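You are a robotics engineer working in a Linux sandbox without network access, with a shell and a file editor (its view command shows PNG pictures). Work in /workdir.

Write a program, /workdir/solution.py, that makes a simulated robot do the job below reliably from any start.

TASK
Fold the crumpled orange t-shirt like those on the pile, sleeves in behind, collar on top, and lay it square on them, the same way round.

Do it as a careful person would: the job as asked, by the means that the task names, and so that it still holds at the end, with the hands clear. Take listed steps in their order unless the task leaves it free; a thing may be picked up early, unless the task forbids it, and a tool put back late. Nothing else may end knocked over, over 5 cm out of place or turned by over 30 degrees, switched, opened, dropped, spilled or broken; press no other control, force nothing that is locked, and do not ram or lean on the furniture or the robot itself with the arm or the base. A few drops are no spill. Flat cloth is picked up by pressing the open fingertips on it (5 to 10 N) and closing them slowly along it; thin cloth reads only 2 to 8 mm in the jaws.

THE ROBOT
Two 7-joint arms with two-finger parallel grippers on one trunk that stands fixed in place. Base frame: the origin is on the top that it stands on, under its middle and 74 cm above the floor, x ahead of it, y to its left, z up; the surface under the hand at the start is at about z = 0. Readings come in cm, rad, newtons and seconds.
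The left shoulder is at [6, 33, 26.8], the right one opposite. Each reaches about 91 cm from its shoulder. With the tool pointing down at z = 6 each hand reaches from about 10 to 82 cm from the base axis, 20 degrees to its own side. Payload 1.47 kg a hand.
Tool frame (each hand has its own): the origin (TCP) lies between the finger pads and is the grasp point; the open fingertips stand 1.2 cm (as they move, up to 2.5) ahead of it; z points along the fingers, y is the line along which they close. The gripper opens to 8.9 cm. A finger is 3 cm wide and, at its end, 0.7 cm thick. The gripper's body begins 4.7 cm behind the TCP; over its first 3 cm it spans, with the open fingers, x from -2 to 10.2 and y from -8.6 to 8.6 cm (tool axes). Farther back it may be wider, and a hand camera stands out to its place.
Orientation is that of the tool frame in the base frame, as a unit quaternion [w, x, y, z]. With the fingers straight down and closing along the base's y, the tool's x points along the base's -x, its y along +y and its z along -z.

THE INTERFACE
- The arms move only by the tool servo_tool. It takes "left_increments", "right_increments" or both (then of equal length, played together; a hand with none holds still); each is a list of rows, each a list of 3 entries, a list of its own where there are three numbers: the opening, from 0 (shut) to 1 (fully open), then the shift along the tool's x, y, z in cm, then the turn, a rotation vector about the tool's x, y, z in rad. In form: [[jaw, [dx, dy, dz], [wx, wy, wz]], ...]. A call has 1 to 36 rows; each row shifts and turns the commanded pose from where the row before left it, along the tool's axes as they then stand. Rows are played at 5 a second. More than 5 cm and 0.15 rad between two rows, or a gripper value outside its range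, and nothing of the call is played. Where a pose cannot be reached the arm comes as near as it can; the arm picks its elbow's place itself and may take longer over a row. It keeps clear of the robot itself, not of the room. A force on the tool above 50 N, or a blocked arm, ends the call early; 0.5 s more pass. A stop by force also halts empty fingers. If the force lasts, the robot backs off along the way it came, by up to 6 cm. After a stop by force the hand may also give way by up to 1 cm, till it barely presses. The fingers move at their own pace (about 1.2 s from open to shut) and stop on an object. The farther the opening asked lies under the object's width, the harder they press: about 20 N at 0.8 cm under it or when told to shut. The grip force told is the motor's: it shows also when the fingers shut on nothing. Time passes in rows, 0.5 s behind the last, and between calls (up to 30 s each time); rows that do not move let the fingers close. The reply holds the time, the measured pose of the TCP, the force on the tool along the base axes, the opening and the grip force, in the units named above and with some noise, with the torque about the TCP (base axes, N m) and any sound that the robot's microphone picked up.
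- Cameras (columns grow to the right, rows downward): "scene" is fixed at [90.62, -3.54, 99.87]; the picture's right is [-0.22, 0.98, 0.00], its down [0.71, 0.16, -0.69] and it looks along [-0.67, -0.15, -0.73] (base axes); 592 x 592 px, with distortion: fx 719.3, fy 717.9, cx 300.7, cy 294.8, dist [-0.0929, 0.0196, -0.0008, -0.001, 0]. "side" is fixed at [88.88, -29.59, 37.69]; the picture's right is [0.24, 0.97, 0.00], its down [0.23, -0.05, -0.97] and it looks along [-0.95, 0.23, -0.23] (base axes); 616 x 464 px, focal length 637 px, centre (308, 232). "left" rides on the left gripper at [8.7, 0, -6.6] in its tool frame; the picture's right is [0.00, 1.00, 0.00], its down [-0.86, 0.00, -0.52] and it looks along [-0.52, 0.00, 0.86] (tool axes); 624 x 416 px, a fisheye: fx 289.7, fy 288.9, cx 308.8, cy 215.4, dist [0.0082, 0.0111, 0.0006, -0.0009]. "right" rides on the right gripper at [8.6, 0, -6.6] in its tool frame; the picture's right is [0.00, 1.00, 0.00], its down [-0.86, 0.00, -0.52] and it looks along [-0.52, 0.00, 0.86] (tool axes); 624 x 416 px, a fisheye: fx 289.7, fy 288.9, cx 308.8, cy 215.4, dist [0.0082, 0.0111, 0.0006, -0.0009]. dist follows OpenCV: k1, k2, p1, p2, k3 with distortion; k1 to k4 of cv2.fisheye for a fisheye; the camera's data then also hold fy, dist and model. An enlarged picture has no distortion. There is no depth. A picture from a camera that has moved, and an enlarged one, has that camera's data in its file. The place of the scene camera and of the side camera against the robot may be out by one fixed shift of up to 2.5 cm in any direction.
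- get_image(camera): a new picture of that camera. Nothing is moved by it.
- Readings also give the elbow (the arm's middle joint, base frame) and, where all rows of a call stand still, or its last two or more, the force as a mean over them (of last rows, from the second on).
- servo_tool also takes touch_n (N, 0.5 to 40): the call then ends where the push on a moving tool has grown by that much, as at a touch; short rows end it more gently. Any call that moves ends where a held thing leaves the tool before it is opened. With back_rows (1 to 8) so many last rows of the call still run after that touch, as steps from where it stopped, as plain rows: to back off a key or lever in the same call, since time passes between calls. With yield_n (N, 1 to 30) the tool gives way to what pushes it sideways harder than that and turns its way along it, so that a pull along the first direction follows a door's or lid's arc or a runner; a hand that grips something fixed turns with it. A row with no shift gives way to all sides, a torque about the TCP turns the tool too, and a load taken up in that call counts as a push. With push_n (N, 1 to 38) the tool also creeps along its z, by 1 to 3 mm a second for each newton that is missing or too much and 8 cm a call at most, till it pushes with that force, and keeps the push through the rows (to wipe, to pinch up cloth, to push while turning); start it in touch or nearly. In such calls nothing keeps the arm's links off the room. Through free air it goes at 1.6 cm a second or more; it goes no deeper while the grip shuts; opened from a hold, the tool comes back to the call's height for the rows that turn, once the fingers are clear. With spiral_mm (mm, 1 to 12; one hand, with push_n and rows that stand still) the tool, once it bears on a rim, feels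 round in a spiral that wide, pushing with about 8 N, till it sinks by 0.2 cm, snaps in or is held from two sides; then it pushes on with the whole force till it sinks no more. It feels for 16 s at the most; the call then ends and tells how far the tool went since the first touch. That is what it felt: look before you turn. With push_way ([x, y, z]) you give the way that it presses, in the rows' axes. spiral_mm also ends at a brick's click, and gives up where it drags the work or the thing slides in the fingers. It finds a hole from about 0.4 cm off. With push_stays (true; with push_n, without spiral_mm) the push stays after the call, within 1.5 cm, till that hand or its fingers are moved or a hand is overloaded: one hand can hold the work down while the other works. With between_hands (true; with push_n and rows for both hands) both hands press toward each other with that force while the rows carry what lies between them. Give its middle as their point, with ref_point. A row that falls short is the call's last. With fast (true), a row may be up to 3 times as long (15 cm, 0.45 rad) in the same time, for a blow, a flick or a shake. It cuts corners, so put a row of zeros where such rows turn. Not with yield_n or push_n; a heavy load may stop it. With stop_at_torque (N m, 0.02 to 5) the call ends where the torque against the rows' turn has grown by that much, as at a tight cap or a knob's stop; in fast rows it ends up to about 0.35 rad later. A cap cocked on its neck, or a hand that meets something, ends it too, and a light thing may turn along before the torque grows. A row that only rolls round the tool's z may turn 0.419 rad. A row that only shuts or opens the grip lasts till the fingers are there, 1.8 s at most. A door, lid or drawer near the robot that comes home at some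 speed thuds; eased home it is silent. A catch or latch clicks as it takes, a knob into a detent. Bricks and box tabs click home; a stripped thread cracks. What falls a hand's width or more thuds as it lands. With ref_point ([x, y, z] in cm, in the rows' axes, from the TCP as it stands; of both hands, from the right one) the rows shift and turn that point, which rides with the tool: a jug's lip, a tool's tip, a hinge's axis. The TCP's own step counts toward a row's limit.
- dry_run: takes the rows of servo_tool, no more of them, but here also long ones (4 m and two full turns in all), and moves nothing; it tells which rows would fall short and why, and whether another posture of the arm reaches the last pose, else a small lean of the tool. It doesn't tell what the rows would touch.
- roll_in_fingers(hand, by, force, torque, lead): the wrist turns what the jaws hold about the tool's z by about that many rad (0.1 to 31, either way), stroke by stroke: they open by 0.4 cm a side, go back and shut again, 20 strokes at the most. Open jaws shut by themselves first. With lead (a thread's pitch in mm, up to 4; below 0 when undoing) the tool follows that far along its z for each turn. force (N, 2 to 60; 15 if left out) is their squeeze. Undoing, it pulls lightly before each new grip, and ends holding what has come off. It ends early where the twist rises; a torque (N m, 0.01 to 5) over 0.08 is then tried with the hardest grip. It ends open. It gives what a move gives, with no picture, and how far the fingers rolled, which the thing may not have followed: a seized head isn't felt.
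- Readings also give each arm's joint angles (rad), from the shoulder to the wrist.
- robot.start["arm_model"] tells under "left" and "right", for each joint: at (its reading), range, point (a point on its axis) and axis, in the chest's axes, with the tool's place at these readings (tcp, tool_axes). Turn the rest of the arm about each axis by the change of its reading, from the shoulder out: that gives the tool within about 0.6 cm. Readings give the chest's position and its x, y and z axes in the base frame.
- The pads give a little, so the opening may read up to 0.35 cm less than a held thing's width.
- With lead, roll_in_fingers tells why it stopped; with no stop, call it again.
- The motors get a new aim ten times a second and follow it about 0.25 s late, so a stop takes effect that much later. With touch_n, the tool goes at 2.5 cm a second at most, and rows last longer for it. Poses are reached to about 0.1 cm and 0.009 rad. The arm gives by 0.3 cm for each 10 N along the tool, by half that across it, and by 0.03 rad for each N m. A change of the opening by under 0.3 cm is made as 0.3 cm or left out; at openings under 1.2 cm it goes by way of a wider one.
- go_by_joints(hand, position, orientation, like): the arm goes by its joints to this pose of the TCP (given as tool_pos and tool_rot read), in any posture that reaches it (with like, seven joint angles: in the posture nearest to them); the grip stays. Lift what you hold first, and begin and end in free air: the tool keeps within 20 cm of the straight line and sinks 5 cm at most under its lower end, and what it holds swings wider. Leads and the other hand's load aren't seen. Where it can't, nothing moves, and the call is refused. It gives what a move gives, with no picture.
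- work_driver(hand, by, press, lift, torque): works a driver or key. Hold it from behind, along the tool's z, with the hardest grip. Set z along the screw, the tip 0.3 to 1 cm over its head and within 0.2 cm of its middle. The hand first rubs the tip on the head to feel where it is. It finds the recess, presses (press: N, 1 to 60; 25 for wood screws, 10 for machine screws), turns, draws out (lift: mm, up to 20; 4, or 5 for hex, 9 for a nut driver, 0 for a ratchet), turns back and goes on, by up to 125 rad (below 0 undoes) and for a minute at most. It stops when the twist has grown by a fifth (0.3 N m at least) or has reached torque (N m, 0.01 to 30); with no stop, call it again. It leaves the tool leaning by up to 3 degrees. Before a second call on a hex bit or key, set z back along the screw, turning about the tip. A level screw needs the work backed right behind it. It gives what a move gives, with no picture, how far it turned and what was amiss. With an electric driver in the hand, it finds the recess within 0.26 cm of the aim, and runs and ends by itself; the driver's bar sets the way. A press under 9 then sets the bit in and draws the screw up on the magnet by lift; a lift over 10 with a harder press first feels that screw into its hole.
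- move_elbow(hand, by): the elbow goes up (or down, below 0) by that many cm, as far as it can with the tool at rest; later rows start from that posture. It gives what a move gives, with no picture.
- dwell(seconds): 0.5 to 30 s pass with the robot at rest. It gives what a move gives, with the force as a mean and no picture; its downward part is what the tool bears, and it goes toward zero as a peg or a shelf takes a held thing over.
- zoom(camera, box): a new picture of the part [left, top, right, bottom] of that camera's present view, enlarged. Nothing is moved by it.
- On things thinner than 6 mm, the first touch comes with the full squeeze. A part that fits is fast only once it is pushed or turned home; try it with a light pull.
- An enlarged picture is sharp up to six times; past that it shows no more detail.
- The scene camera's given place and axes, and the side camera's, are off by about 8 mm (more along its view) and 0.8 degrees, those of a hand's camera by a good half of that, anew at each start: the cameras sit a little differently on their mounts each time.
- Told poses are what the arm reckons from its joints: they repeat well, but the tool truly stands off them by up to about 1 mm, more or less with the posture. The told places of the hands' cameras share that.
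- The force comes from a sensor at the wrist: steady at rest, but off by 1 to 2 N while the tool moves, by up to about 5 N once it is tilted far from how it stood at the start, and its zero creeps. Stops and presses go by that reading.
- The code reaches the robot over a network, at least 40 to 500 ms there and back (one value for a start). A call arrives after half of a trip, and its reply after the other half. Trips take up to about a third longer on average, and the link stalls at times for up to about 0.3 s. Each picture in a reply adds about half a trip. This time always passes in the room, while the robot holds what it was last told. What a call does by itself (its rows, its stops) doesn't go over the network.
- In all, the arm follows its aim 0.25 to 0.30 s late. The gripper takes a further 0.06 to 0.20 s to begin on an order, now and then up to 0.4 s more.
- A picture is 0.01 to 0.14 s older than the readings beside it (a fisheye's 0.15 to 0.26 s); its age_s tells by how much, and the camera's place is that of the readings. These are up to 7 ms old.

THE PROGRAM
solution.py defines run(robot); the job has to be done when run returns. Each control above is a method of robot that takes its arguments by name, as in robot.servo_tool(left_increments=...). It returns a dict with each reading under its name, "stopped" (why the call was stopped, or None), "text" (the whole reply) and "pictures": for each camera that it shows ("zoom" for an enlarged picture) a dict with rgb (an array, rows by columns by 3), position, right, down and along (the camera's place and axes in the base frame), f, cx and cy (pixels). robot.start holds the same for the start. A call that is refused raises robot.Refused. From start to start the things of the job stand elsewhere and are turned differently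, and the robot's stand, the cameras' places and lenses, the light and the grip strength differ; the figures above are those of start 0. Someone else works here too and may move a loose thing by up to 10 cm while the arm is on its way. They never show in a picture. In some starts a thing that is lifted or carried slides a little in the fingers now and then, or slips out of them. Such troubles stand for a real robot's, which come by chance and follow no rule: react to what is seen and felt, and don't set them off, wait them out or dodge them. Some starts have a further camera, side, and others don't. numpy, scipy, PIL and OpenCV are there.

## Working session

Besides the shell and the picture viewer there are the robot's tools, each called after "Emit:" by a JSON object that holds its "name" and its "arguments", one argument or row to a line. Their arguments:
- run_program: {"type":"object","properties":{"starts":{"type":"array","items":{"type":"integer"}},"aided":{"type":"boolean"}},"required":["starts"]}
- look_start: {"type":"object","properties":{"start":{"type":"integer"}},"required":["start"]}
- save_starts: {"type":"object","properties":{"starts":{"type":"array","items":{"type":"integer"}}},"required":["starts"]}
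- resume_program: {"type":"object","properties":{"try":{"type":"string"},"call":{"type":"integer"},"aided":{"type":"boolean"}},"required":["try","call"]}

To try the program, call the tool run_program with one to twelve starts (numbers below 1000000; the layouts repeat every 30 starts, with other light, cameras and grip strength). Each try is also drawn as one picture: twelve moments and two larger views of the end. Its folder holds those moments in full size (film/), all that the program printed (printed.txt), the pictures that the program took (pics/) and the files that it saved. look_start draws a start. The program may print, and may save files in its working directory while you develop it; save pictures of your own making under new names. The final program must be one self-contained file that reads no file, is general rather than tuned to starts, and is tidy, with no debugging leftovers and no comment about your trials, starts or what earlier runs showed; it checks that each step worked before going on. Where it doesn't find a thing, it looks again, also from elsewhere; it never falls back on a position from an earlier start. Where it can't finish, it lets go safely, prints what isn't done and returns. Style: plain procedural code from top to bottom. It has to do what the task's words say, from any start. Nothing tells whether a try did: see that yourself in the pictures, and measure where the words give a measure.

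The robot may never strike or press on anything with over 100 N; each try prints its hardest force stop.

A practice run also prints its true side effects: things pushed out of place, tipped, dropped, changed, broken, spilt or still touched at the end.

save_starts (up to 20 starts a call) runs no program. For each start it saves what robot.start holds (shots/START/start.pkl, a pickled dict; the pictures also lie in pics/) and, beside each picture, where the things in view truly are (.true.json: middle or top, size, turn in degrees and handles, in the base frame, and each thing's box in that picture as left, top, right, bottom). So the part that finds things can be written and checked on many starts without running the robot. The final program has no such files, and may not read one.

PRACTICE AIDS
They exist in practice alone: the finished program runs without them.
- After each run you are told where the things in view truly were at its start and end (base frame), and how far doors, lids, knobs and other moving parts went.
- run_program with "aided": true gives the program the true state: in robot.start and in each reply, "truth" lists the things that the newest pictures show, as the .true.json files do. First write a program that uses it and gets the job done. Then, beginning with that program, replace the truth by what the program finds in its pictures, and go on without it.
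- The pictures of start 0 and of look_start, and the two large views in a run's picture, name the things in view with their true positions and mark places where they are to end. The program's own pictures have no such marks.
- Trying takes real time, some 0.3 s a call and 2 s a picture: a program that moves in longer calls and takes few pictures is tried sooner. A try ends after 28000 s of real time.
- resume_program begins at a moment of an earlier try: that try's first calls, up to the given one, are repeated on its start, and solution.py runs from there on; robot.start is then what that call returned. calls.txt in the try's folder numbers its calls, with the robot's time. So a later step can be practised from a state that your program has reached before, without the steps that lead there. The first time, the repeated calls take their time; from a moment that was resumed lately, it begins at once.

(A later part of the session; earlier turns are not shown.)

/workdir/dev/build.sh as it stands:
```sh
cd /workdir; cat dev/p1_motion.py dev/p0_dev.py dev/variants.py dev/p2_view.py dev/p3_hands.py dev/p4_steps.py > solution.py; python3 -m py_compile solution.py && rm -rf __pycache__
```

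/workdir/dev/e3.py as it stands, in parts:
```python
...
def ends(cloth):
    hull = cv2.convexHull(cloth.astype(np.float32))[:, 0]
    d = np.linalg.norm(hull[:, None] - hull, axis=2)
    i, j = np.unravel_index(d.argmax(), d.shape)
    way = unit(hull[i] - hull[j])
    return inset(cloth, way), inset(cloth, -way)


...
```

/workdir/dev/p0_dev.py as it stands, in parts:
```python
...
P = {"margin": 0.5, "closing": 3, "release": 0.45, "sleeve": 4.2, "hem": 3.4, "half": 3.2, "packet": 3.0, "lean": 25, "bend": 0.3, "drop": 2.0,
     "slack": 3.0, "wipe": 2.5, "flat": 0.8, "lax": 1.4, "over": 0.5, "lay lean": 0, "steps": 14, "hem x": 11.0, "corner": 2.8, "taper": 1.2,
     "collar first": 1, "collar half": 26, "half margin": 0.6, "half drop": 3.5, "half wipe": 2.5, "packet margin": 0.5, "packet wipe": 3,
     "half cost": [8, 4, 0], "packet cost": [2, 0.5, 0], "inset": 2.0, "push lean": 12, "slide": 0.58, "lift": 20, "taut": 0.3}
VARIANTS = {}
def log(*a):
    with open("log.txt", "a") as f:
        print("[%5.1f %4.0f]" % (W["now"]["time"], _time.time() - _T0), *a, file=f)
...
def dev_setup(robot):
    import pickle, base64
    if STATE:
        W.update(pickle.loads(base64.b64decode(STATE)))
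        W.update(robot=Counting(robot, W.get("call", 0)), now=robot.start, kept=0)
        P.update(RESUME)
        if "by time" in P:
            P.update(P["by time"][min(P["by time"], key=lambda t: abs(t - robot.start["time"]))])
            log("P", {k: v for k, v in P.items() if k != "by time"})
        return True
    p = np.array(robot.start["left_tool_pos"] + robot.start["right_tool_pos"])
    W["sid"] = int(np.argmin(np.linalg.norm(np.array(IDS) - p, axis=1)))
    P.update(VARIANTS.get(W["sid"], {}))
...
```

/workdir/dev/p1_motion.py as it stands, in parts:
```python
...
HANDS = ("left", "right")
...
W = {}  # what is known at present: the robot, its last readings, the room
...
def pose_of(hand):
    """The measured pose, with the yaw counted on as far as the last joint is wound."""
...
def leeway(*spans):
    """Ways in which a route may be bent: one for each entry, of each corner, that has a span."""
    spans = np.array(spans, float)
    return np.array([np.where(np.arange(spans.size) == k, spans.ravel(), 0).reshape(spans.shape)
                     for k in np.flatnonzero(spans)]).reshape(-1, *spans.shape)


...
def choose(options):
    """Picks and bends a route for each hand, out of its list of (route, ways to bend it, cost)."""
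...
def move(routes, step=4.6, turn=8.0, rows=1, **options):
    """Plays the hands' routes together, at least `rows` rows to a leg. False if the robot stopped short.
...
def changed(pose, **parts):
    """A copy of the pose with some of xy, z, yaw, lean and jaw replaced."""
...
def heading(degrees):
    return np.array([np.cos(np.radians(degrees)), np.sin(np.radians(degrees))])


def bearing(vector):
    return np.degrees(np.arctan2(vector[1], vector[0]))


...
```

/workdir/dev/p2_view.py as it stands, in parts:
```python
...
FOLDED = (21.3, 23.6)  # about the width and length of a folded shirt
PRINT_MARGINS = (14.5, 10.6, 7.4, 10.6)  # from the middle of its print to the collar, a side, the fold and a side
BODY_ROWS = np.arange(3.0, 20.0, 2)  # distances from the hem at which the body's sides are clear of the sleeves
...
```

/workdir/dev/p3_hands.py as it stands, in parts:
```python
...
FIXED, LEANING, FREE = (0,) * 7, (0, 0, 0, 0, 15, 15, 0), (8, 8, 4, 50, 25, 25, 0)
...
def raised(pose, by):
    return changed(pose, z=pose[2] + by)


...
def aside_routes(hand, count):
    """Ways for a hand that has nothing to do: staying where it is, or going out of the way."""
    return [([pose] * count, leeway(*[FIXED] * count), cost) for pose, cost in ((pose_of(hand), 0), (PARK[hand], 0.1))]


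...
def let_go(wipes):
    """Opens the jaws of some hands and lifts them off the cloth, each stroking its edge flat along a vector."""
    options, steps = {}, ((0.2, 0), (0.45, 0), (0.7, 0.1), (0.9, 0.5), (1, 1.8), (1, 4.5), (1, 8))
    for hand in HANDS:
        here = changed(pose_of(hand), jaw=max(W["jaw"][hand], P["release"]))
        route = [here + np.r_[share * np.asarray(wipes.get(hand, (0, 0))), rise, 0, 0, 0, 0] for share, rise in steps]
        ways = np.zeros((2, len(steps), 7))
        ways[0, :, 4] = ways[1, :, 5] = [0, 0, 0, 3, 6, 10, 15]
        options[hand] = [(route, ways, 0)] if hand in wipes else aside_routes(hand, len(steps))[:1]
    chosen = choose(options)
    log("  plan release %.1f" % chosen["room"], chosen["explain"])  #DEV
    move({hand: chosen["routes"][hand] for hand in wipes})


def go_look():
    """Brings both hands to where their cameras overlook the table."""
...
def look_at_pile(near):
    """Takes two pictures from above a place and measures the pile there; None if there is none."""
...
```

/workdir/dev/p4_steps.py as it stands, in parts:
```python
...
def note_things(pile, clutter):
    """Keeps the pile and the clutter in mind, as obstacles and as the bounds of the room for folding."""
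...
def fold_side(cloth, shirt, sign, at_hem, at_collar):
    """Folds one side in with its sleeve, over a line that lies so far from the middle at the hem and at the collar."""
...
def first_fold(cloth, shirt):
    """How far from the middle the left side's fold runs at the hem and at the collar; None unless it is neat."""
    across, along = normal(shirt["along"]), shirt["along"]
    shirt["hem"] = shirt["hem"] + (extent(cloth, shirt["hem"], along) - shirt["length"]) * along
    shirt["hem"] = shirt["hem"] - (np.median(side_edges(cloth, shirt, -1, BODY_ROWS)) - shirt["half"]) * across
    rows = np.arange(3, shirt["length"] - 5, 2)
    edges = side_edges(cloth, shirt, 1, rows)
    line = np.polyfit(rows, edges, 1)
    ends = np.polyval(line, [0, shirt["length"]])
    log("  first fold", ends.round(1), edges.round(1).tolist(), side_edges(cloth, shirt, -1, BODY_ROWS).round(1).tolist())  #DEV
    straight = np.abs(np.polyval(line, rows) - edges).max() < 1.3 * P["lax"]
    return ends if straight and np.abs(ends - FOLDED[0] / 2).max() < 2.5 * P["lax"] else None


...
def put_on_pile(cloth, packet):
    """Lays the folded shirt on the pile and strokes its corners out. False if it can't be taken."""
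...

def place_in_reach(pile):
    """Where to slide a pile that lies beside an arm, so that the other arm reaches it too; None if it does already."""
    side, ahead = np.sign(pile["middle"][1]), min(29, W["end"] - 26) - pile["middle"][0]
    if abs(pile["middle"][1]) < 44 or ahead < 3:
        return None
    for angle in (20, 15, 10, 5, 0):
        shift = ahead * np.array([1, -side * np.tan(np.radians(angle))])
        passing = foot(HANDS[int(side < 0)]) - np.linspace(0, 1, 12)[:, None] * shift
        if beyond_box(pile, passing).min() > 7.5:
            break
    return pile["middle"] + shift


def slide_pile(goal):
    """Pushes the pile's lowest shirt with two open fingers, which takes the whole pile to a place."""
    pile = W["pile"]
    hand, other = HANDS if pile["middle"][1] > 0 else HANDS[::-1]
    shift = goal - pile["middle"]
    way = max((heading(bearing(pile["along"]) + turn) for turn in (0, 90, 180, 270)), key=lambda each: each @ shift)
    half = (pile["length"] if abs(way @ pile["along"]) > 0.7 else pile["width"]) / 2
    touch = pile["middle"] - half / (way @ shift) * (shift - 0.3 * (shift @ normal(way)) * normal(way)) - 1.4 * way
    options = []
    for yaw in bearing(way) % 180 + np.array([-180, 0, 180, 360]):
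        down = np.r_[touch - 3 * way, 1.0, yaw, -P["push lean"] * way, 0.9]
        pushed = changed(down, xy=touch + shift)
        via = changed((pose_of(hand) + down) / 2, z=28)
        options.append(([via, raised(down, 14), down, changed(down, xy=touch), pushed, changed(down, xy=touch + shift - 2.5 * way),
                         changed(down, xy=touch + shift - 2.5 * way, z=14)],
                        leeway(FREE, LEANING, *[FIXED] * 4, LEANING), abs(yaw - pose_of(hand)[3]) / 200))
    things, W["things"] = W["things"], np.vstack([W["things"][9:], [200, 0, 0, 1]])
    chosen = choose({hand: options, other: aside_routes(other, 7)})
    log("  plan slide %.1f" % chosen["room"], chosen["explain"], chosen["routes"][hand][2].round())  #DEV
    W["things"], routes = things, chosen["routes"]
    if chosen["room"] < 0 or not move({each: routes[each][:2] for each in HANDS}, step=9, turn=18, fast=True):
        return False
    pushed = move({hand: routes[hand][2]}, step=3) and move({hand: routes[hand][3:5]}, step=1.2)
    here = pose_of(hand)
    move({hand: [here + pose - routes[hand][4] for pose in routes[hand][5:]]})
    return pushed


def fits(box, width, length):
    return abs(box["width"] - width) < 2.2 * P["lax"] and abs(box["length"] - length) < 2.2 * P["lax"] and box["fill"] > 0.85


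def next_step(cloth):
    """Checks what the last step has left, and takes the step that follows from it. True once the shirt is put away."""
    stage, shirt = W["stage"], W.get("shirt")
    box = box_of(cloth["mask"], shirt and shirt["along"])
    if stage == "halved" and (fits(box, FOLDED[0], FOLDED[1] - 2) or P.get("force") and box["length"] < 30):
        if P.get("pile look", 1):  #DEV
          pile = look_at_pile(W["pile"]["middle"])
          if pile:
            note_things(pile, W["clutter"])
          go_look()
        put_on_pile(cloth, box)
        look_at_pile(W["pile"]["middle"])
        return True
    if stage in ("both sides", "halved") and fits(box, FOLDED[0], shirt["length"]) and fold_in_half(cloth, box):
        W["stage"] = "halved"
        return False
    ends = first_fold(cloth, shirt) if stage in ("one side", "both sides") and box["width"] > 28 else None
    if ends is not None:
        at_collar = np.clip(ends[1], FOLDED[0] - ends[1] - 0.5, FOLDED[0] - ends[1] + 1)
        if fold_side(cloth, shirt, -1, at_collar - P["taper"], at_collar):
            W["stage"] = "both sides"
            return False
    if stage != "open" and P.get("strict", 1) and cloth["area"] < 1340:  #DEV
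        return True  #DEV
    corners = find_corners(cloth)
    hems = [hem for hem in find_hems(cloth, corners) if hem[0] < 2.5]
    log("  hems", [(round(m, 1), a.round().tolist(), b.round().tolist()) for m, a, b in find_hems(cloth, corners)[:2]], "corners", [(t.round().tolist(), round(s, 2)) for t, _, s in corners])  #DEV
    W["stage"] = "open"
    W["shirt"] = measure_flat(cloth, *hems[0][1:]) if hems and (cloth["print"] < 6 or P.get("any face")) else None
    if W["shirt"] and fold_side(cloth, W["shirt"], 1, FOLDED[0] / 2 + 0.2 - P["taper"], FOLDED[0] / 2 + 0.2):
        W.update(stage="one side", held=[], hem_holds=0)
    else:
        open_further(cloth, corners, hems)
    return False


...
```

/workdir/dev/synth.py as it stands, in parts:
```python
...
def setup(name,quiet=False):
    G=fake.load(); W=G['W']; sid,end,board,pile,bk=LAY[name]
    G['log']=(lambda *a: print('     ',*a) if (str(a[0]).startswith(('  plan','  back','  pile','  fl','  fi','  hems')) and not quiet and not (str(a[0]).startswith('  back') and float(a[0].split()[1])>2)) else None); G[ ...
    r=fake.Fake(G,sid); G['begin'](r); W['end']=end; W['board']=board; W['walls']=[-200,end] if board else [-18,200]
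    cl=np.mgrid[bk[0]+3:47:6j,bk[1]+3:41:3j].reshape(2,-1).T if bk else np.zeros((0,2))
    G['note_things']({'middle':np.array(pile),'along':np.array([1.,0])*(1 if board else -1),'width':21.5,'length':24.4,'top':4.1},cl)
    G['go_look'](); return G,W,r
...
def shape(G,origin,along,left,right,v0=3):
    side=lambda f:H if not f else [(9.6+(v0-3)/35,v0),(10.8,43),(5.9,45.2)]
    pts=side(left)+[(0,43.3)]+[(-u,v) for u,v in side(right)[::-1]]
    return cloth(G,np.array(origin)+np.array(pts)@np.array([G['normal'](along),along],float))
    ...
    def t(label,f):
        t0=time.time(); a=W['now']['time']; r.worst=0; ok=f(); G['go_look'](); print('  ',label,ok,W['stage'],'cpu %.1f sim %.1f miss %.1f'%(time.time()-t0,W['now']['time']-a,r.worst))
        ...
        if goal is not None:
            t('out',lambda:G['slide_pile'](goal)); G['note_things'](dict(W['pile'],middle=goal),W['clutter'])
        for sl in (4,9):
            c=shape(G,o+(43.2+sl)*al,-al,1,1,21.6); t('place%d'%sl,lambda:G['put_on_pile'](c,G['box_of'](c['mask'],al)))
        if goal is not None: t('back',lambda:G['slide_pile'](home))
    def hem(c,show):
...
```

```bash
cd /workdir; python3 - <<'EOF'
import re
s=open('dev/p4_steps.py').read()
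a=s.index('def place_in_reach'); b=s.index('def fits(')
s=s[:a]+'''def place_in_reach(pile):
    """Where a pile that lies beside one arm has to be for the other arm to reach it too; None if it does already."""
    x, y = pile["middle"]
    return None if abs(y) < 46 and x > 24 else np.array([max(x, min(29, W["end"] - 26.5)), np.clip(y, -P["pile y"], P["pile y"])])


def push_pile(goal, axis):
    """Pushes the pile by its lowest shirt, with two open fingers and square to a side, till it is level with a place."""
    pile = W["pile"]
    hand, other = HANDS if pile["middle"][1] > 0 else HANDS[::-1]
    way = max((heading(bearing(pile["along"]) + turn) for turn in (0, 90, 180, 270)),
              key=lambda each: each[axis] * (goal - pile["middle"])[axis])
    shift = (goal - pile["middle"]) @ way * way
    if shift @ way < 1.5:
        return True
    touch = pile["middle"] - (1.2 + pile["length" if abs(way @ pile["along"]) > 0.7 else "width"] / 2) * way
    options, tilt = [], np.zeros((1, 7, 7))
    tilt[0, 1:, 4:6] = 8 * way
    for yaw in bearing(way) % 180 + np.array([-180, 0, 180, 360]):
        down = np.r_[touch - 2.5 * way, 1.0, yaw, -P["push lean"] * way, 0.9]
        clear = changed(down, xy=touch + shift - 2 * way)
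        route = [changed((pose_of(hand) + down) / 2, z=28), raised(down, 14), down, changed(down, xy=touch),
                 changed(down, xy=touch + shift), clear, raised(clear, 13)]
        options.append((route, np.concatenate([leeway(FREE, LEANING, *[FIXED] * 4, LEANING), tilt]),
                        abs(yaw - pose_of(hand)[3]) / 200))
    note_things(dict(pile, top=-9), W["clutter"])
    chosen = choose({hand: options, other: aside_routes(other, 7)})
    log("  plan slide %.1f" % chosen["room"], chosen["explain"], chosen["routes"][hand][2].round())  #DEV
    routes = chosen["routes"]
    pushed = chosen["room"] > 0 and move({each: routes[each][:2] for each in HANDS}, step=9, turn=18, fast=True)
    if pushed:
        pushed = move({hand: routes[hand][2]}, step=3) and move({hand: routes[hand][3:5]}, step=1.2)
        move({hand: pose_of(hand) + routes[hand][5:] - routes[hand][4]})
    note_things(dict(pile, middle=pile["middle"] + pushed * shift), W["clutter"])
    return pushed


def find_pile_again():
    """Measures the pile anew where it was last. False if it isn't there."""
    pile = look_at_pile(W["pile"]["middle"])
    if pile:
        note_things(pile, W["clutter"])
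    return pile is not None


def slide_pile(goal, axes):
    """Slides the pile to a place, first along one of the base's axes and then along the other."""
    for axis in axes:
        if not push_pile(goal, axis):
            break


def put_away(cloth, packet):
    """Lays the folded shirt on the pile; a pile out of one arm's reach is slid nearer first, and back afterwards."""
    if P.get("pile look", 1):  #DEV
      find_pile_again()
    home, near = W["pile"]["middle"], place_in_reach(W["pile"])
    if near is not None:
        slide_pile(near, (0, 1))
        find_pile_again()
    go_look()
    put_on_pile(cloth, packet)
    look_at_pile(W["pile"]["middle"])
    if near is not None:
        slide_pile(home, (1, 0))
        look_at_pile(W["pile"]["middle"])


'''+s[b:]
a=s.index('        if P.get("pile look", 1):  #DEV\n          pile'); b=s.index('        return True\n    if stage in ("both sides", "halved")')
s=s[:a]+'        put_away(cloth, box)\n'+s[b:]
s=s.replace('np.abs(ends - FOLDED[0] / 2).max() < 2.5','np.abs(ends - STRIP / 2 - 0.3).max() < 2.5')
s=s.replace('at_collar = np.clip(ends[1], FOLDED[0] - ends[1] - 0.5, FOLDED[0] - ends[1] + 1)\n        if fold_side(cloth, shirt, -1, at_collar - P["taper"], at_collar):',
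 'at_hem, at_collar = np.clip(STRIP + 0.6 - ends, STRIP / 2 - 0.7, STRIP / 2 + 1)\n        if fold_side(cloth, shirt, -1, at_hem, at_collar):')
s=s.replace('fold_side(cloth, W["shirt"], 1, FOLDED[0] / 2 + 0.2 - P["taper"], FOLDED[0] / 2 + 0.2)','fold_side(cloth, W["shirt"], 1, STRIP / 2, STRIP / 2)')
open('dev/p4_steps.py','w').write(s)
s=open('dev/p2_view.py').read()
s=s.replace('PRINT_MARGINS =','STRIP = 19.4  # between the folds of its sides; it spreads a little as it is folded further\nPRINT_MARGINS =',1)
open('dev/p2_view.py','w').write(s)
s=open('dev/p0_dev.py').read()
s=s.replace('"taut": 0.3}','"taut": 0.3, "pile y": 43}')
open('dev/p0_dev.py','w').write(s)
s=open('dev/synth.py').read()
s=s.replace("t('out',lambda:G['slide_pile'](goal)); G['note_things'](dict(W['pile'],middle=goal),W['clutter'])","t('out',lambda:G['slide_pile'](goal,(0,1))); print(W['pile']['middle'])").replace("G['slide_pile'](home))","G['slide_pile'](home,(1,0))); print(W['pile']['middle'])")
s=s.replace("[(9.6+(v0-3)/35,v0),(10.8,43),(5.9,45.2)]","[(9.9,v0),(10.5,43),(5.9,45.2)]")
open('dev/synth.py','w').write(s)
EOF
grep -n "first fold" runs/009_start27/log.txt | cut -c1-400; echo > dev/variants.py; sh dev/build.sh; python3 dev/synth.py p B53 B58 B63 B63b A42 2>&1 | cut -c1-220
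```

```text
17:[169.7  392]   first fold [10.1 12.3] [10.1, 10.5, 10.7, 10.7, 10.6, 10.8, 11.0, 10.9, 11.1, 11.0, 10.9, 10.9, 11.1, 11.3, 11.7, 11.9, 12.3, 12.5] [16.5, 16.8, 16.9, 16.9, 17.0, 17.1, 17.1, 17.0, 17.0]
B53 (np.float64(-45.0), np.float64(22.45))
[ 27.2 -43. ]
        plan slide 2.3 it7 bend 3.2  [-12. -57.   1.   0. -14.   0.   1.]
        plan slide 2.7 it1 bend 0.0  [ 27. -72.   1.  90.  -0. -12.   1.]
   out None open cpu 0.7 sim 26.3 miss 0.2
[ 27.2 -43. ]
        plan ['left', 'right'] room 2.4 cost 4.7 it7 bend 6.9  tilts [36, 16]
        plan ['left', 'right'] room -3.3 cost 15.4 it1 bend 1.0 Lwalls 0.1@0 Rreach -1.0@1 Rmast -3.3@2 = -2.5@1 tilts [29, 23]
        plan ['left', 'right'] room 2.2 cost 6.2 it7 bend 23.1 = 2.2@2 tilts [36, 13]
        plan ['left', 'right'] room -4.0 cost 18.8 it7 bend 25.4 Lwalls 0.8@0 Rmast -3.6@2 = -4.0@3 tilts [7, 16]
        plan ['left', 'right'] room -2.2 cost 15.0 it3 bend 14.9 Ljoints 0.9@1 Lmast 0.9@5 Rwalls 1.1@0 = -2.2@2 tilts [11, 6]
        plan ['left', 'right'] room -6.1 cost 22.5 it4 bend 12.5 Ljoints 1.9@11 Rjoints -2.5@4 = -6.1@1 tilts [4, 10]
        plan release -0.3 it0 bend 0.0 = -0.3@5
   place4 True open cpu 12.3 sim 26.3 miss 0.1
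        plan ['left', 'right'] room 2.3 cost 4.4 it6 bend 7.4  tilts [34, 15]
        plan ['left', 'right'] room -0.5 cost 10.4 it7 bend 11.9 Lwalls 1.4@2 Rjoints 1.8@11 Rmast -0.5@1 = 0.1@3 tilts [32, 24]
        plan ['left', 'right'] room 1.2 cost 8.4 it7 bend 26.8 = 1.2@1 tilts [37, 11]
        plan ['left', 'right'] room -5.9 cost 19.9 it0 bend 0.0 Lwalls 0.2@0 Rreach 0.4@1 = -5.9@1 tilts [8, 13]
        plan release -0.2 it0 bend 0.0 = -0.2@5
   place9 True open cpu 8.5 sim 26.5 miss 0.1
        plan slide 2.4 it3 bend 8.6  [ 27. -29.   1. 270.   0.  27.   1.]
        plan slide 2.9 it1 bend 0.2  [ 43. -57.   1.   0.   8.  -0.   1.]
   back None open cpu 0.5 sim 27.1 miss 0.1
[  4.3 -57.1]
B58 (np.float64(-40.5), np.float64(26.2))
[ 29. -43.]
        plan slide 1.5 it5 bend 11.0 Rjoints 1.5@4 Rself 1.6@4 [ -7. -52.   1. 180. -24.   0.   1.]
        plan slide 4.3 it0 bend 0.0  [ 29. -67.   1.  90.  -0. -12.   1.]
   out None open cpu 1.3 sim 22.9 miss 0.1
[ 29. -43.]
        plan ['left', 'right'] room 2.2 cost 5.2 it4 bend 5.0 = 2.2@11 tilts [34, 20]
        plan ['left', 'right'] room 2.5 cost 4.9 it5 bend 8.5  tilts [39, 43]
        plan ['left', 'right'] room 0.7 cost 9.2 it8 bend 23.3 = 0.7@1 tilts [33, 18]
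        plan ['left', 'right'] room -5.0 cost 19.8 it4 bend 15.2 Lreach 1.7@4 Rjoints -0.6@11 = -5.0@2 tilts [17, 20]
        plan ['left', 'right'] room -2.3 cost 16.0 it6 bend 23.3 Ljoints 1.3@4 Rwalls 0.5@0 = -2.3@3 tilts [2, 8]
        plan ['left', 'right'] room -5.3 cost 21.4 it3 bend 17.0 Lwalls 1.6@4 Rjoints -0.5@4 = -5.3@1 tilts [11, 4]
        plan release 2.0 it1 bend 0.7 = 2.0@0
   place4 True open cpu 12.5 sim 26.7 miss 0.0
        plan ['left', 'right'] room 1.9 cost 5.2 it8 bend 4.8 = 1.9@1 tilts [34, 19]
        plan ['left', 'right'] room 1.8 cost 6.3 it8 bend 13.3 Rjoints 1.8@11 = 2.2@3 tilts [28, 47]
        plan ['left', 'right'] room 1.2 cost 7.9 it6 bend 22.1 = 1.2@3 tilts [35, 15]
        plan ['left', 'right'] room -5.7 cost 20.2 it2 bend 6.5 Lwalls -1.5@0 Rmast 0.6@4 = -5.7@1 tilts [5, 17]
        plan ['left', 'right'] room -2.5 cost 15.9 it4 bend 17.8 Ljoints -0.9@4 Rwalls 2.1@4 = -2.5@3 tilts [9, 17]
        plan ['left', 'right'] room -5.4 cost 20.6 it3 bend 7.1 Lwalls 1.7@0 Rreach 1.6@1 Rmast -0.4@4 = -5.4@1 tilts [3, 10]
        plan release -1.0 it0 bend 0.0 = -1.0@3
   place9 True open cpu 13.1 sim 28.1 miss 0.1
        plan slide 2.4 it1 bend 0.8  [ 29. -29.   1. 270.   0.  14.   1.]
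        plan slide 2.4 it0 bend 0.0  [ 45. -52.   1.   0.  12.  -0.   1.]
   back None open cpu 0.4 sim 25.1 miss 0.1
[  9.3 -52.1]
B63 (np.float64(-45.0), np.float64(21.2))
[ 29. -43.]
        plan slide 2.9 it2 bend 2.1  [ -2. -57.   1.   0. -12.   0.   1.]
        plan slide 5.0 it0 bend 0.0  [ 29. -72.   1.  90.  -0. -12.   1.]
   out None open cpu 0.4 sim 24.7 miss 0.1
[ 29. -43.]
        plan ['left', 'right'] room 2.4 cost 4.7 it5 bend 4.3  tilts [34, 15]
        plan ['left', 'right'] room 0.6 cost 8.4 it5 bend 5.8 Rreach 0.7@5 Rmast 0.7@2 = 0.6@1 tilts [30, 27]
        plan ['left', 'right'] room 2.0 cost 5.7 it5 bend 14.9 = 2.0@2 tilts [30, 6]
        plan ['left', 'right'] room -3.4 cost 17.3 it3 bend 20.9 Rreach -1.0@1 Rjoints -2.3@11 Rmast -3.2@4 = -3.4@1 tilts [39, 32]
        plan ['left', 'right'] room -0.9 cost 14.3 it8 bend 33.7 Lreach 1.7@1 = -0.9@3 tilts [0, 13]
        plan ['left', 'right'] room -5.3 cost 22.1 it5 bend 23.9 Rjoints -5.3@4 = -5.2@1 tilts [13, 1]
        plan release -0.4 it0 bend 0.0 = -0.4@3
   place4 True open cpu 11.8 sim 26.3 miss 0.0
        plan ['left', 'right'] room 2.4 cost 4.4 it8 bend 4.4  tilts [36, 15]
        plan ['left', 'right'] room 2.1 cost 6.0 it7 bend 11.2 = 2.1@4 tilts [35, 49]
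        plan ['left', 'right'] room -2.7 cost 14.1 it2 bend 4.7 = -2.7@2 tilts [14, 5]
        plan ['left', 'right'] room -5.0 cost 19.8 it4 bend 14.2 Rjoints 1.5@4 = -5.0@1 tilts [14, 21]
        plan release -0.1 it0 bend 0.0 = -0.1@5
   place9 True open cpu 6.9 sim 27.1 miss 0.1
        plan slide 2.4 it1 bend 0.5  [ 29. -29.   1. 270.   0.  14.   1.]
        plan slide 4.9 it0 bend 0.0  [ 45. -57.   1. 180.  12.  -0.   1.]
   back None open cpu 0.3 sim 20.9 miss 0.1
[ 14.3 -57.1]
B63b (np.float64(-40.5), np.float64(27.400000000000002))
[ 29. -43.]
        plan slide 0.5 it3 bend 8.3 Rjoints 1.6@4 Rself 0.5@1 [ -2. -52.   1. 180.  -7.   0.   1.]
        plan slide 4.1 it0 bend 0.0  [ 29. -67.   1.  90.  -0. -12.   1.]
   out None open cpu 1.3 sim 21.9 miss 0.2
[ 29. -43.]
        plan ['left', 'right'] room 2.5 cost 4.6 it7 bend 5.9  tilts [38, 24]
        plan ['left', 'right'] room 2.3 cost 5.9 it4 bend 13.4  tilts [50, 39]
        plan ['left', 'right'] room -0.2 cost 10.9 it7 bend 23.1 = -0.2@0 tilts [33, 7]
        plan ['left', 'right'] room -6.6 cost 22.1 it1 bend 4.8 = -6.6@1 tilts [20, 21]
        plan ['left', 'right'] room -1.7 cost 15.1 it8 bend 26.2 Ljoints 0.4@4 = -1.7@3 tilts [3, 14]
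        plan ['left', 'right'] room -5.4 cost 20.8 it2 bend 8.3 Ljoints 1.5@11 Rjoints -3.9@4 = -5.4@1 tilts [6, 3]
        plan release -0.2 it0 bend 0.0 = -0.2@5
   place4 True open cpu 11.5 sim 27.3 miss 0.1
        plan ['left', 'right'] room 2.3 cost 5.5 it3 bend 10.3  tilts [35, 23]
        plan ['left', 'right'] room 2.6 cost 4.7 it4 bend 9.1  tilts [40, 43]
        plan ['left', 'right'] room -1.1 cost 12.7 it8 bend 20.6 Lreach 1.0@5 Lmast 2.2@5 = -1.1@1 tilts [27, 8]
        plan ['left', 'right'] room -5.3 cost 19.6 it3 bend 7.4 Lreach 1.8@4 Lwalls -0.5@0 Rjoints -2.0@11 = -5.3@1 tilts [21, 14]
        plan ['left', 'right'] room -1.2 cost 14.9 it8 bend 32.6 Ljoints 1.3@1 = -1.2@3 tilts [1, 9]
        plan ['left', 'right'] room -5.7 cost 21.7 it5 bend 12.8 Lwalls -2.2@0 Rjoints -0.0@4 = -5.7@1 tilts [2, 12]
        plan release 1.2 it1 bend 0.7 = 1.2@2
   place9 True open cpu 11.1 sim 26.5 miss 0.0
        plan slide 2.4 it1 bend 0.9  [ 29. -29.   1. 270.   0.  14.   1.]
        plan slide 4.9 it0 bend 0.0  [ 45. -52.   1. 180.  12.  -0.   1.]
   back None open cpu 0.3 sim 20.1 miss 0.1
[ 14.3 -52.1]
A42 (np.float64(-45.0), np.float64(30.5))
None
        plan ['left', 'right'] room 2.4 cost 1.8 it2 bend 5.1  tilts [2, 5]
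        plan release 5.0 it0 bend 0.0 
   place4 True open cpu 0.7 sim 27.9 miss 0.1
        plan ['left', 'right'] room 1.8 cost 3.7 it2 bend 12.2 = 1.8@3 tilts [13, 13]
        plan ['left', 'right'] room 2.7 cost 2.2 it5 bend 10.9  tilts [14, 8]
        plan release 3.6 it0 bend 0.0 
   place9 True open cpu 1.7 sim 26.5 miss 0.0
```

```bash
cd /workdir; cat > /tmp/q2.py <<'EOF'
import sys,numpy as np
sys.path.insert(0,'/workdir/dev'); from synth import *
np.set_printoptions(linewidth=200,suppress=True)
name=sys.argv[1]; G,W,r=setup(name,True)
path=G['long_path'](); al=G['heading'](path[2][3]); o=np.array(path[2][:2])-3.5*al
G['note_things'](dict(W['pile'],middle=np.array(eval(sys.argv[2]),float)),W['clutter'])
c=shape(G,o+(43.2+9)*al,-al,1,1,21.6)
def nr(p=None):
    c={h:G['balls'](h,G['joints'](h)[None],np.array([W['jaw'][h]]))[0] for h in G['HANDS']}
    d=np.linalg.norm(c['left'][:,None]-c['right'][None],axis=2)-G['RADII'][:,None]-G['RADII']
    i,j=np.unravel_index(d.argmin(),d.shape)
    print('   >',*[f"{h[0]} {G['pose_of'](h).round().astype(int)} {G['joints'](h).round(1)}" for h in G['HANDS']],'gap %.1f'%d.min(),i,j,c['left'][i].round(),c['right'][j].round())
G['note_reply']=nr
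G['put_on_pile'](c,G['box_of'](c['mask'],al)); G['go_look']()
EOF
python3 /tmp/q2.py B58 "(29,-43)" | cut -c1-260; python3 /tmp/q2.py B53 "(27,-43)" | cut -c1-260
```

```text
   > l [ 37  -8  11 215 -33 -16   0] [ 0.8  0.4  0.4  2.  -0.9  1.1  2.4] r [ 37   8  11 325  13  -7   0] [ 0.6  0.3  0.3  1.9  0.2  1.  -1.8] gap 3.8 18 15 [24. -8. 36.] [ 31. -10.  46.]
   > l [ 37  -8   2 215 -28 -20   0] [ 0.8  0.6  0.4  1.9 -0.9  1.1  2.4] r [ 37   8   2 325  13  -9   0] [ 0.6  0.5  0.3  2.   0.2  0.7 -1.9] gap 3.0 15 13 [23. -0. 39.] [24. -8. 48.]
   > l [ 37  -8   2 215 -28 -20   0] [ 0.8  0.6  0.4  1.9 -0.9  1.1  2.4] r [ 37   8   2 325  13  -9   0] [ 0.6  0.5  0.3  2.   0.2  0.7 -1.9] gap 3.0 15 13 [23. -0. 39.] [24. -8. 48.]
   > l [ 36  -7   2 215 -28 -20   0] [ 0.8  0.5  0.4  2.  -0.9  1.1  2.4] r [ 36   7   2 325  13  -9   0] [ 0.5  0.4  0.3  2.1  0.3  0.7 -1.9] gap 3.3 26 23 [38. -6. 16.] [38.  3. 13.]
   > l [ 41 -36  34  35 -15  35   0] [ 1.   0.5  0.1  1.2  0.   0.7 -1.4] r [ 41 -50  34 145   0   0   0] [-0.  -0.3 -0.4  2.  -0.1  1.5  0.3] gap 9.2 28 23 [ 41. -34.  41.] [ 42. -48.  45.]
   > l [ 19 -36   7  35  12   0   0] [ 1.2  1.1  0.2  0.7  0.1  1.4 -1.2] r [ 19 -50   7 145   7  -7   0] [-0.3 -0.6 -0.6  2.9 -0.4  1.   0.1] gap 3.4 17 5 [ 17. -30.  35.] [  9. -25.  27.]
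   > l [ 19 -36   5  35  12   0   0] [ 1.2  1.1  0.2  0.8  0.1  1.3 -1.2] r [ 19 -50   5 145   7  -7   0] [-0.3 -0.6 -0.7  2.9 -0.5  0.9  0. ] gap 2.2 17 5 [ 17. -30.  33.] [  8. -25.  27.]
   > l [ 17 -33  13  35  16  -3   0] [ 1.2  1.   0.2  0.7  0.1  1.5 -1.2] r [ 17 -53  13 145   3  -6   0] [-0.4 -0.8 -0.6  2.8 -0.4  1.2 -0. ] gap 1.6 26 4 [ 13. -39.  24.] [  5. -35.  27.]
   > l [36 15 44  0 16  0  1] [ 0.5 -0.1 -0.1  1.4  0.1  2.  -2.7] r [ 36 -15  44 360  16   0   1] [ 1.2 -0.1 -0.7  1.5  0.1  2.  -2.6] gap 12.8 28 27 [38.  8. 50.] [38. -8. 50.]
   > l [ 36 -11  11 212 -31 -22   0] [ 0.9  0.5  0.4  1.8 -0.8  1.3  2.3] r [ 37   6  11 322  10   1   0] [ 0.7  0.3  0.1  1.9  0.1  1.1 -1.7] gap 2.4 15 13 [19. -2. 44.] [19. -9. 53.]
   > l [ 36 -11   2 212 -29 -18   0] [ 0.9  0.6  0.3  1.9 -0.9  1.1  2.4] r [ 37   6   2 322  13 -10   0] [ 0.6  0.4  0.2  2.1  0.4  0.7 -2. ] gap 2.5 14 13 [21.  2. 44.] [22. -9. 48.]
   > l [ 36 -11   2 212 -29 -18   0] [ 0.9  0.6  0.3  1.9 -0.9  1.1  2.4] r [ 37   6   2 322  13 -10   0] [ 0.6  0.4  0.2  2.1  0.4  0.7 -2. ] gap 2.5 14 13 [21.  2. 44.] [22. -9. 48.]
   > l [ 35  -9   2 212 -29 -18   0] [ 0.9  0.5  0.3  1.9 -0.9  1.1  2.4] r [ 36   5   2 322  13 -10   0] [ 0.6  0.4  0.2  2.2  0.4  0.7 -2. ] gap 3.1 26 23 [36. -8. 16.] [37.  1. 13.]
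   > l [ 39 -36  34  35 -20  30   0] [ 1.1  0.5  0.1  1.2 -0.2  0.8 -1.3] r [ 39 -50  34 145   0   0   0] [ 0.1 -0.4 -0.5  2.  -0.2  1.5  0.3] gap 8.6 28 23 [ 38. -35.  41.] [ 40. -48.  45.]
   > l [ 17 -36   7  35  16  -1   0] [ 1.2  1.1  0.3  0.7  0.   1.4 -1.2] r [ 17 -50   7 145   4 -10   0] [-0.3 -0.8 -0.8  2.9 -0.6  1.1  0. ] gap 2.9 26 3 [ 13. -41.  19.] [  6. -34.  22.]
   > l [ 17 -36   5  35  16  -1   0] [ 1.2  1.2  0.3  0.7  0.   1.4 -1.2] r [ 17 -50   5 145   4 -10   0] [-0.3 -0.7 -0.9  2.9 -0.6  1.   0. ] gap 2.4 17 5 [ 16. -30.  33.] [  8. -25.  27.]
   > l [ 15 -33  13  35  16  -1   0] [ 1.2  0.9  0.3  1.   0.   1.4 -1.2] r [ 15 -53  13 145   4 -10   0] [-0.3 -0.9 -0.7  2.8 -0.5  1.3 -0. ] gap -0.4 26 4 [ 11. -38.  25.] [  5. -35.  27.]
   > l [36 15 44  0 16  0  1] [ 0.5 -0.1 -0.1  1.4  0.1  2.  -2.7] r [ 36 -15  44 360  16   0   1] [ 1.3 -0.1 -0.7  1.5  0.1  2.  -2.6] gap 12.8 28 27 [38.  8. 50.] [38. -8. 50.]
```

```bash
cd /workdir; python3 - <<'EOF'
s=open('dev/p4_steps.py').read()
s=s.replace('min(29, W["end"] - 26.5)','min(31, W["end"] - 25)')
open('dev/p4_steps.py','w').write(s)
s=open('dev/p3_hands.py').read()
s=s.replace('''        ways = np.zeros((2, len(steps), 7))
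        ways[0, :, 4] = ways[1, :, 5] = [0, 0, 0, 3, 6, 10, 15]
''','''        ways = np.zeros((4, len(steps), 7))
        ways[0, :, 0] = ways[1, :, 1] = [0, 0, 0, 0.3, 1, 2, 3]
        ways[2, :, 4] = ways[3, :, 5] = [0, 1, 2, 4, 7, 10, 15]
''')
open('dev/p3_hands.py','w').write(s)
EOF
sh dev/build.sh; python3 dev/synth.py p B53 B58 B63 B63b 2>&1 | cut -c1-220 | grep -v "room -\|room [01]"; python3 dev/synth.py f A32 B53 | cut -c1-200
```

```text
B53 (np.float64(-45.0), np.float64(22.45))
[ 28.7 -43. ]
        plan slide 0.7 it5 bend 2.3 Rmast 0.7@1 [-12. -57.   1.   0. -12.   0.   1.]
        plan slide 5.0 it0 bend 0.0  [ 29. -72.   1. 270.  -0. -12.   1.]
   out None open cpu 1.3 sim 26.7 miss 0.1
[ 28.7 -43. ]
        plan ['left', 'right'] room 2.4 cost 4.6 it4 bend 6.1  tilts [33, 17]
        plan release 1.2 it2 bend 3.2 = 1.2@0
   place4 True open cpu 12.8 sim 26.7 miss 0.1
        plan ['left', 'right'] room 2.2 cost 4.7 it8 bend 8.5  tilts [33, 13]
        plan release -0.3 it0 bend 0.0 = -0.3@5
   place9 True open cpu 13.0 sim 26.1 miss 0.0
        plan slide 2.3 it1 bend 1.2  [ 29. -29.   1. 270.   0.  15.   1.]
        plan slide 2.6 it2 bend 1.9  [ 45. -57.   1.   0.   2.  -0.   1.]
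   back None open cpu 0.5 sim 26.7 miss 0.1
[  4.3 -57.1]
B58 (np.float64(-40.5), np.float64(26.2))
[ 31. -43.]
        plan slide 1.6 it7 bend 13.4 Rjoints 1.6@4 Rself 1.6@4 [ -7. -52.   1. 180.  -5.   0.   1.]
        plan slide 4.9 it0 bend 0.0  [ 31. -67.   1.  90.  -0. -12.   1.]
   out None open cpu 1.5 sim 23.1 miss 0.0
[ 31. -43.]
        plan ['left', 'right'] room 2.1 cost 5.2 it5 bend 3.9 = 2.1@11 tilts [33, 22]
        plan ['left', 'right'] room 2.6 cost 4.5 it5 bend 8.2  tilts [39, 43]
        plan release 1.3 it1 bend 0.9 = 1.3@2
   place4 True open cpu 13.3 sim 26.5 miss 0.0
        plan ['left', 'right'] room 2.0 cost 5.3 it8 bend 7.6 = 2.0@1 tilts [34, 16]
        plan ['left', 'right'] room 2.0 cost 6.1 it8 bend 15.2 = 2.0@1 tilts [26, 48]
        plan release 0.1 it0 bend 0.0 = 0.1@3
   place9 True open cpu 13.8 sim 26.1 miss 0.0
        plan slide 3.8 it0 bend 0.0  [ 31. -29.   1. 270.   0.  12.   1.]
        plan slide 2.6 it1 bend 0.5  [ 47. -52.   1.   0.  10.  -0.   1.]
   back None open cpu 0.4 sim 25.5 miss 0.0
[  9.3 -52.1]
B63 (np.float64(-45.0), np.float64(21.2))
[ 31. -43.]
        plan slide 2.9 it2 bend 2.2  [ -2. -57.   1.   0. -12.   0.   1.]
        plan slide 5.0 it0 bend 0.0  [ 31. -72.   1.  90.  -0. -12.   1.]
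   out None open cpu 0.4 sim 24.9 miss 0.1
[ 31. -43.]
        plan ['left', 'right'] room 2.4 cost 4.6 it8 bend 3.8  tilts [34, 15]
        plan ['left', 'right'] room 2.5 cost 5.5 it5 bend 14.5  tilts [39, 47]
        plan release 0.1 it0 bend 0.0 = 0.1@3
   place4 True open cpu 11.7 sim 26.1 miss 0.0
        plan ['left', 'right'] room 2.4 cost 4.3 it4 bend 3.9  tilts [36, 15]
        plan ['left', 'right'] room 2.1 cost 6.0 it8 bend 11.8 = 2.1@4 tilts [37, 48]
        plan release 1.2 it1 bend 1.0 = 1.2@2
   place9 True open cpu 6.8 sim 26.1 miss 0.2
        plan slide 3.8 it0 bend 0.0  [ 31. -29.   1. 270.   0.  12.   1.]
        plan slide 4.7 it0 bend 0.0  [ 47. -57.   1. 180.  12.  -0.   1.]
   back None open cpu 0.3 sim 21.1 miss 0.0
[ 14.3 -57.1]
B63b (np.float64(-40.5), np.float64(27.400000000000002))
[ 31. -43.]
        plan slide 1.1 it7 bend 8.9 Rjoints 1.2@6 Rself 1.1@1 [ -2. -52.   1. 180.  -3.   0.   1.]
        plan slide 4.5 it0 bend 0.0  [ 31. -67.   1.  90.  -0. -12.   1.]
   out None open cpu 1.4 sim 22.3 miss 0.1
[ 31. -43.]
        plan ['left', 'right'] room 2.1 cost 5.2 it6 bend 4.6 Lmast 2.1@5 tilts [35, 19]
        plan ['left', 'right'] room 2.7 cost 4.9 it5 bend 12.2  tilts [45, 41]
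        plan release 1.6 it2 bend 3.0 = 1.6@0
   place4 True open cpu 11.5 sim 26.5 miss 0.0
        plan ['left', 'right'] room 2.3 cost 5.0 it8 bend 5.2  tilts [36, 19]
        plan ['left', 'right'] room 2.6 cost 5.4 it8 bend 14.0  tilts [37, 48]
        plan ['left', 'right'] room 2.1 cost 6.4 it8 bend 23.9 = 2.1@1 tilts [39, 14]
        plan release 1.3 it2 bend 3.5 = 1.3@0
   place9 True open cpu 12.2 sim 27.1 miss 3.4
        plan slide 3.8 it0 bend 0.0  [ 31. -29.   1. 270.   0.  12.   1.]
        plan slide 4.7 it0 bend 0.0  [ 47. -52.   1. 180.  12.  -0.   1.]
   back None open cpu 0.3 sim 20.3 miss 0.0
[ 14.3 -52.1]
A32 (np.float64(-45.0), np.float64(20.5))
        hems [(np.float64(0.5), [9.0, -18.0], [12.0, 15.0]), (np.float64(3.5), [40.0, -28.0], [9.0, -18.0])] corners [([12.0, 15.0], np.float64(0.28)), ([9.0, -18.0], np.float64(0.29)), ([44.0, 20.0],
        flat? area 1477 length 41.9 sleeves [24.4 24.3] left [16.6 16.5 16.7 16.6 16.5 16.7 16.6 16.6 16.7 18.1 16.6] right [16.6 16.7 16.5 16.6 16.7 16.5 16.6 16.7 16.5 18.3 16.9]
        plan ['left', 'right'] room 2.6 cost 0.7 it1 bend 0.2  tilts [0, 0]
        plan release 2.4 it1 bend 1.3 
   fold0 False one side cpu 0.4 sim 16.1 miss 0.1
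        first fold [10.  10.9] [10.1, 10.1, 10.2, 10.1, 10.3, 10.2, 10.4, 10.3, 10.5, 10.4, 10.6, 10.5, 10.6, 10.7, 10.6, 10.8, 10.7] [16.7, 16.7, 16.5, 16.6, 16.7, 16.5, 16.6, 16.6, 16.5]
        plan ['right', 'left'] room 2.8 cost 0.5 it1 bend 0.4  tilts [0, 1]
        plan release 2.5 it0 bend 0.0 
   fold1 False both sides cpu 0.3 sim 15.5 miss 0.0
        plan ['left', 'right'] room 2.6 cost 1.6 it5 bend 9.1  tilts [18, 2]
        plan release 2.5 it1 bend 1.3 
   fold2 False halved cpu 0.6 sim 17.7 miss 0.1
        plan ['left', 'right'] room 2.2 cost 2.8 it8 bend 11.9  tilts [15, 17]
        plan ['left', 'right'] room 2.6 cost 2.4 it3 bend 11.3  tilts [15, 5]
        plan release 3.5 it0 bend 0.0 
   fold3 True halved cpu 2.6 sim 27.4 miss 0.1
B53 (np.float64(-45.0), np.float64(22.45))
        hems [(np.float64(0.5), [11.0, 15.0], [10.0, -17.0]), (np.float64(3.4), [41.0, -27.0], [10.0, -17.0])] corners [([10.0, -17.0], np.float64(0.28)), ([41.0, -27.0], np.float64(0.29)), ([11.0, 15
        flat? area 1472 length 42.1 sleeves [24.4 24.2] left [16.5 16.6 16.7 16.5 16.7 16.5 16.6 16.5 16.6 17.8 16.5] right [16.7 16.6 16.5 16.6 16.5 16.6 16.5 16.6 16.6 17.9 16.5]
        plan ['left', 'right'] room 2.7 cost 0.6 it3 bend 0.5  tilts [0, 0]
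        plan release 2.5 it3 bend 3.3 
   fold0 False one side cpu 0.9 sim 18.5 miss 0.8
        first fold [10.1 10.7] [10.2, 10.1, 10.2, 10.3, 10.1, 10.3, 10.4, 10.2, 10.3, 10.4, 10.6, 10.4, 10.5, 10.6, 10.5, 10.6, 10.7, 10.6] [16.7, 16.6, 16.5, 16.6, 16.5, 16.6, 16.5, 16.6, 16.6]
        plan ['right', 'left'] room 2.9 cost 0.3 it1 bend 0.3  tilts [0, 0]
        plan release 2.5 it0 bend 0.0 
   fold1 False both sides cpu 0.4 sim 16.9 miss 0.5
        plan ['left', 'right'] room 0.3 cost 6.6 it2 bend 7.5 Lwalls 0.3@2 Rjoints 1.5@7 Rself 0.8@7 Rwalls 0.4@2 = 1.2@4 tilts [24, 24]
        plan ['left', 'right'] room 1.4 cost 9.0 it6 bend 15.5 Lwalls 1.4@2 Rwalls 2.1@2 tilts [32, 25]
        plan release 0.4 it1 bend 1.2 Rjoints 0.4@0
   fold2 False halved cpu 2.4 sim 21.7 miss 0.4
        plan slide 2.6 it8 bend 10.1  [-12. -57.   1. 180. -25.   0.   1.]
        plan slide 2.8 it0 bend 0.0  [ 29. -72.   1.  90.  -0. -12.   1.]
        plan ['left', 'right'] room 2.4 cost 4.2 it7 bend 6.1  tilts [33, 13]
        plan ['left', 'right'] room -0.5 cost 10.0 it5 bend 6.3 Lwalls 1.9@0 Rreach 2.0@1 Rmast -0.4@2 = -0.5@3 tilts [24, 22]
        plan ['left', 'right'] room 2.1 cost 6.1 it6 bend 22.7 Rwalls 2.1@0 = 2.2@2 tilts [33, 8]
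        plan ['left', 'right'] room -5.2 cost 18.9 it1 bend 4.2 Lwalls 1.2@0 Rjoints -0.4@4 = -5.2@1 tilts [7, 16]
        plan release -0.1 it0 bend 0.0 = -0.1@5
        plan slide -0.2 it4 bend 13.0 Rreach 1.3@1 Rwalls 2.0@0 = -0.2@0 [ 29. -29.   1. 270.   0.  18.   1.]
   fold3 True halved cpu 9.9 sim 51.0 miss 0.4
```

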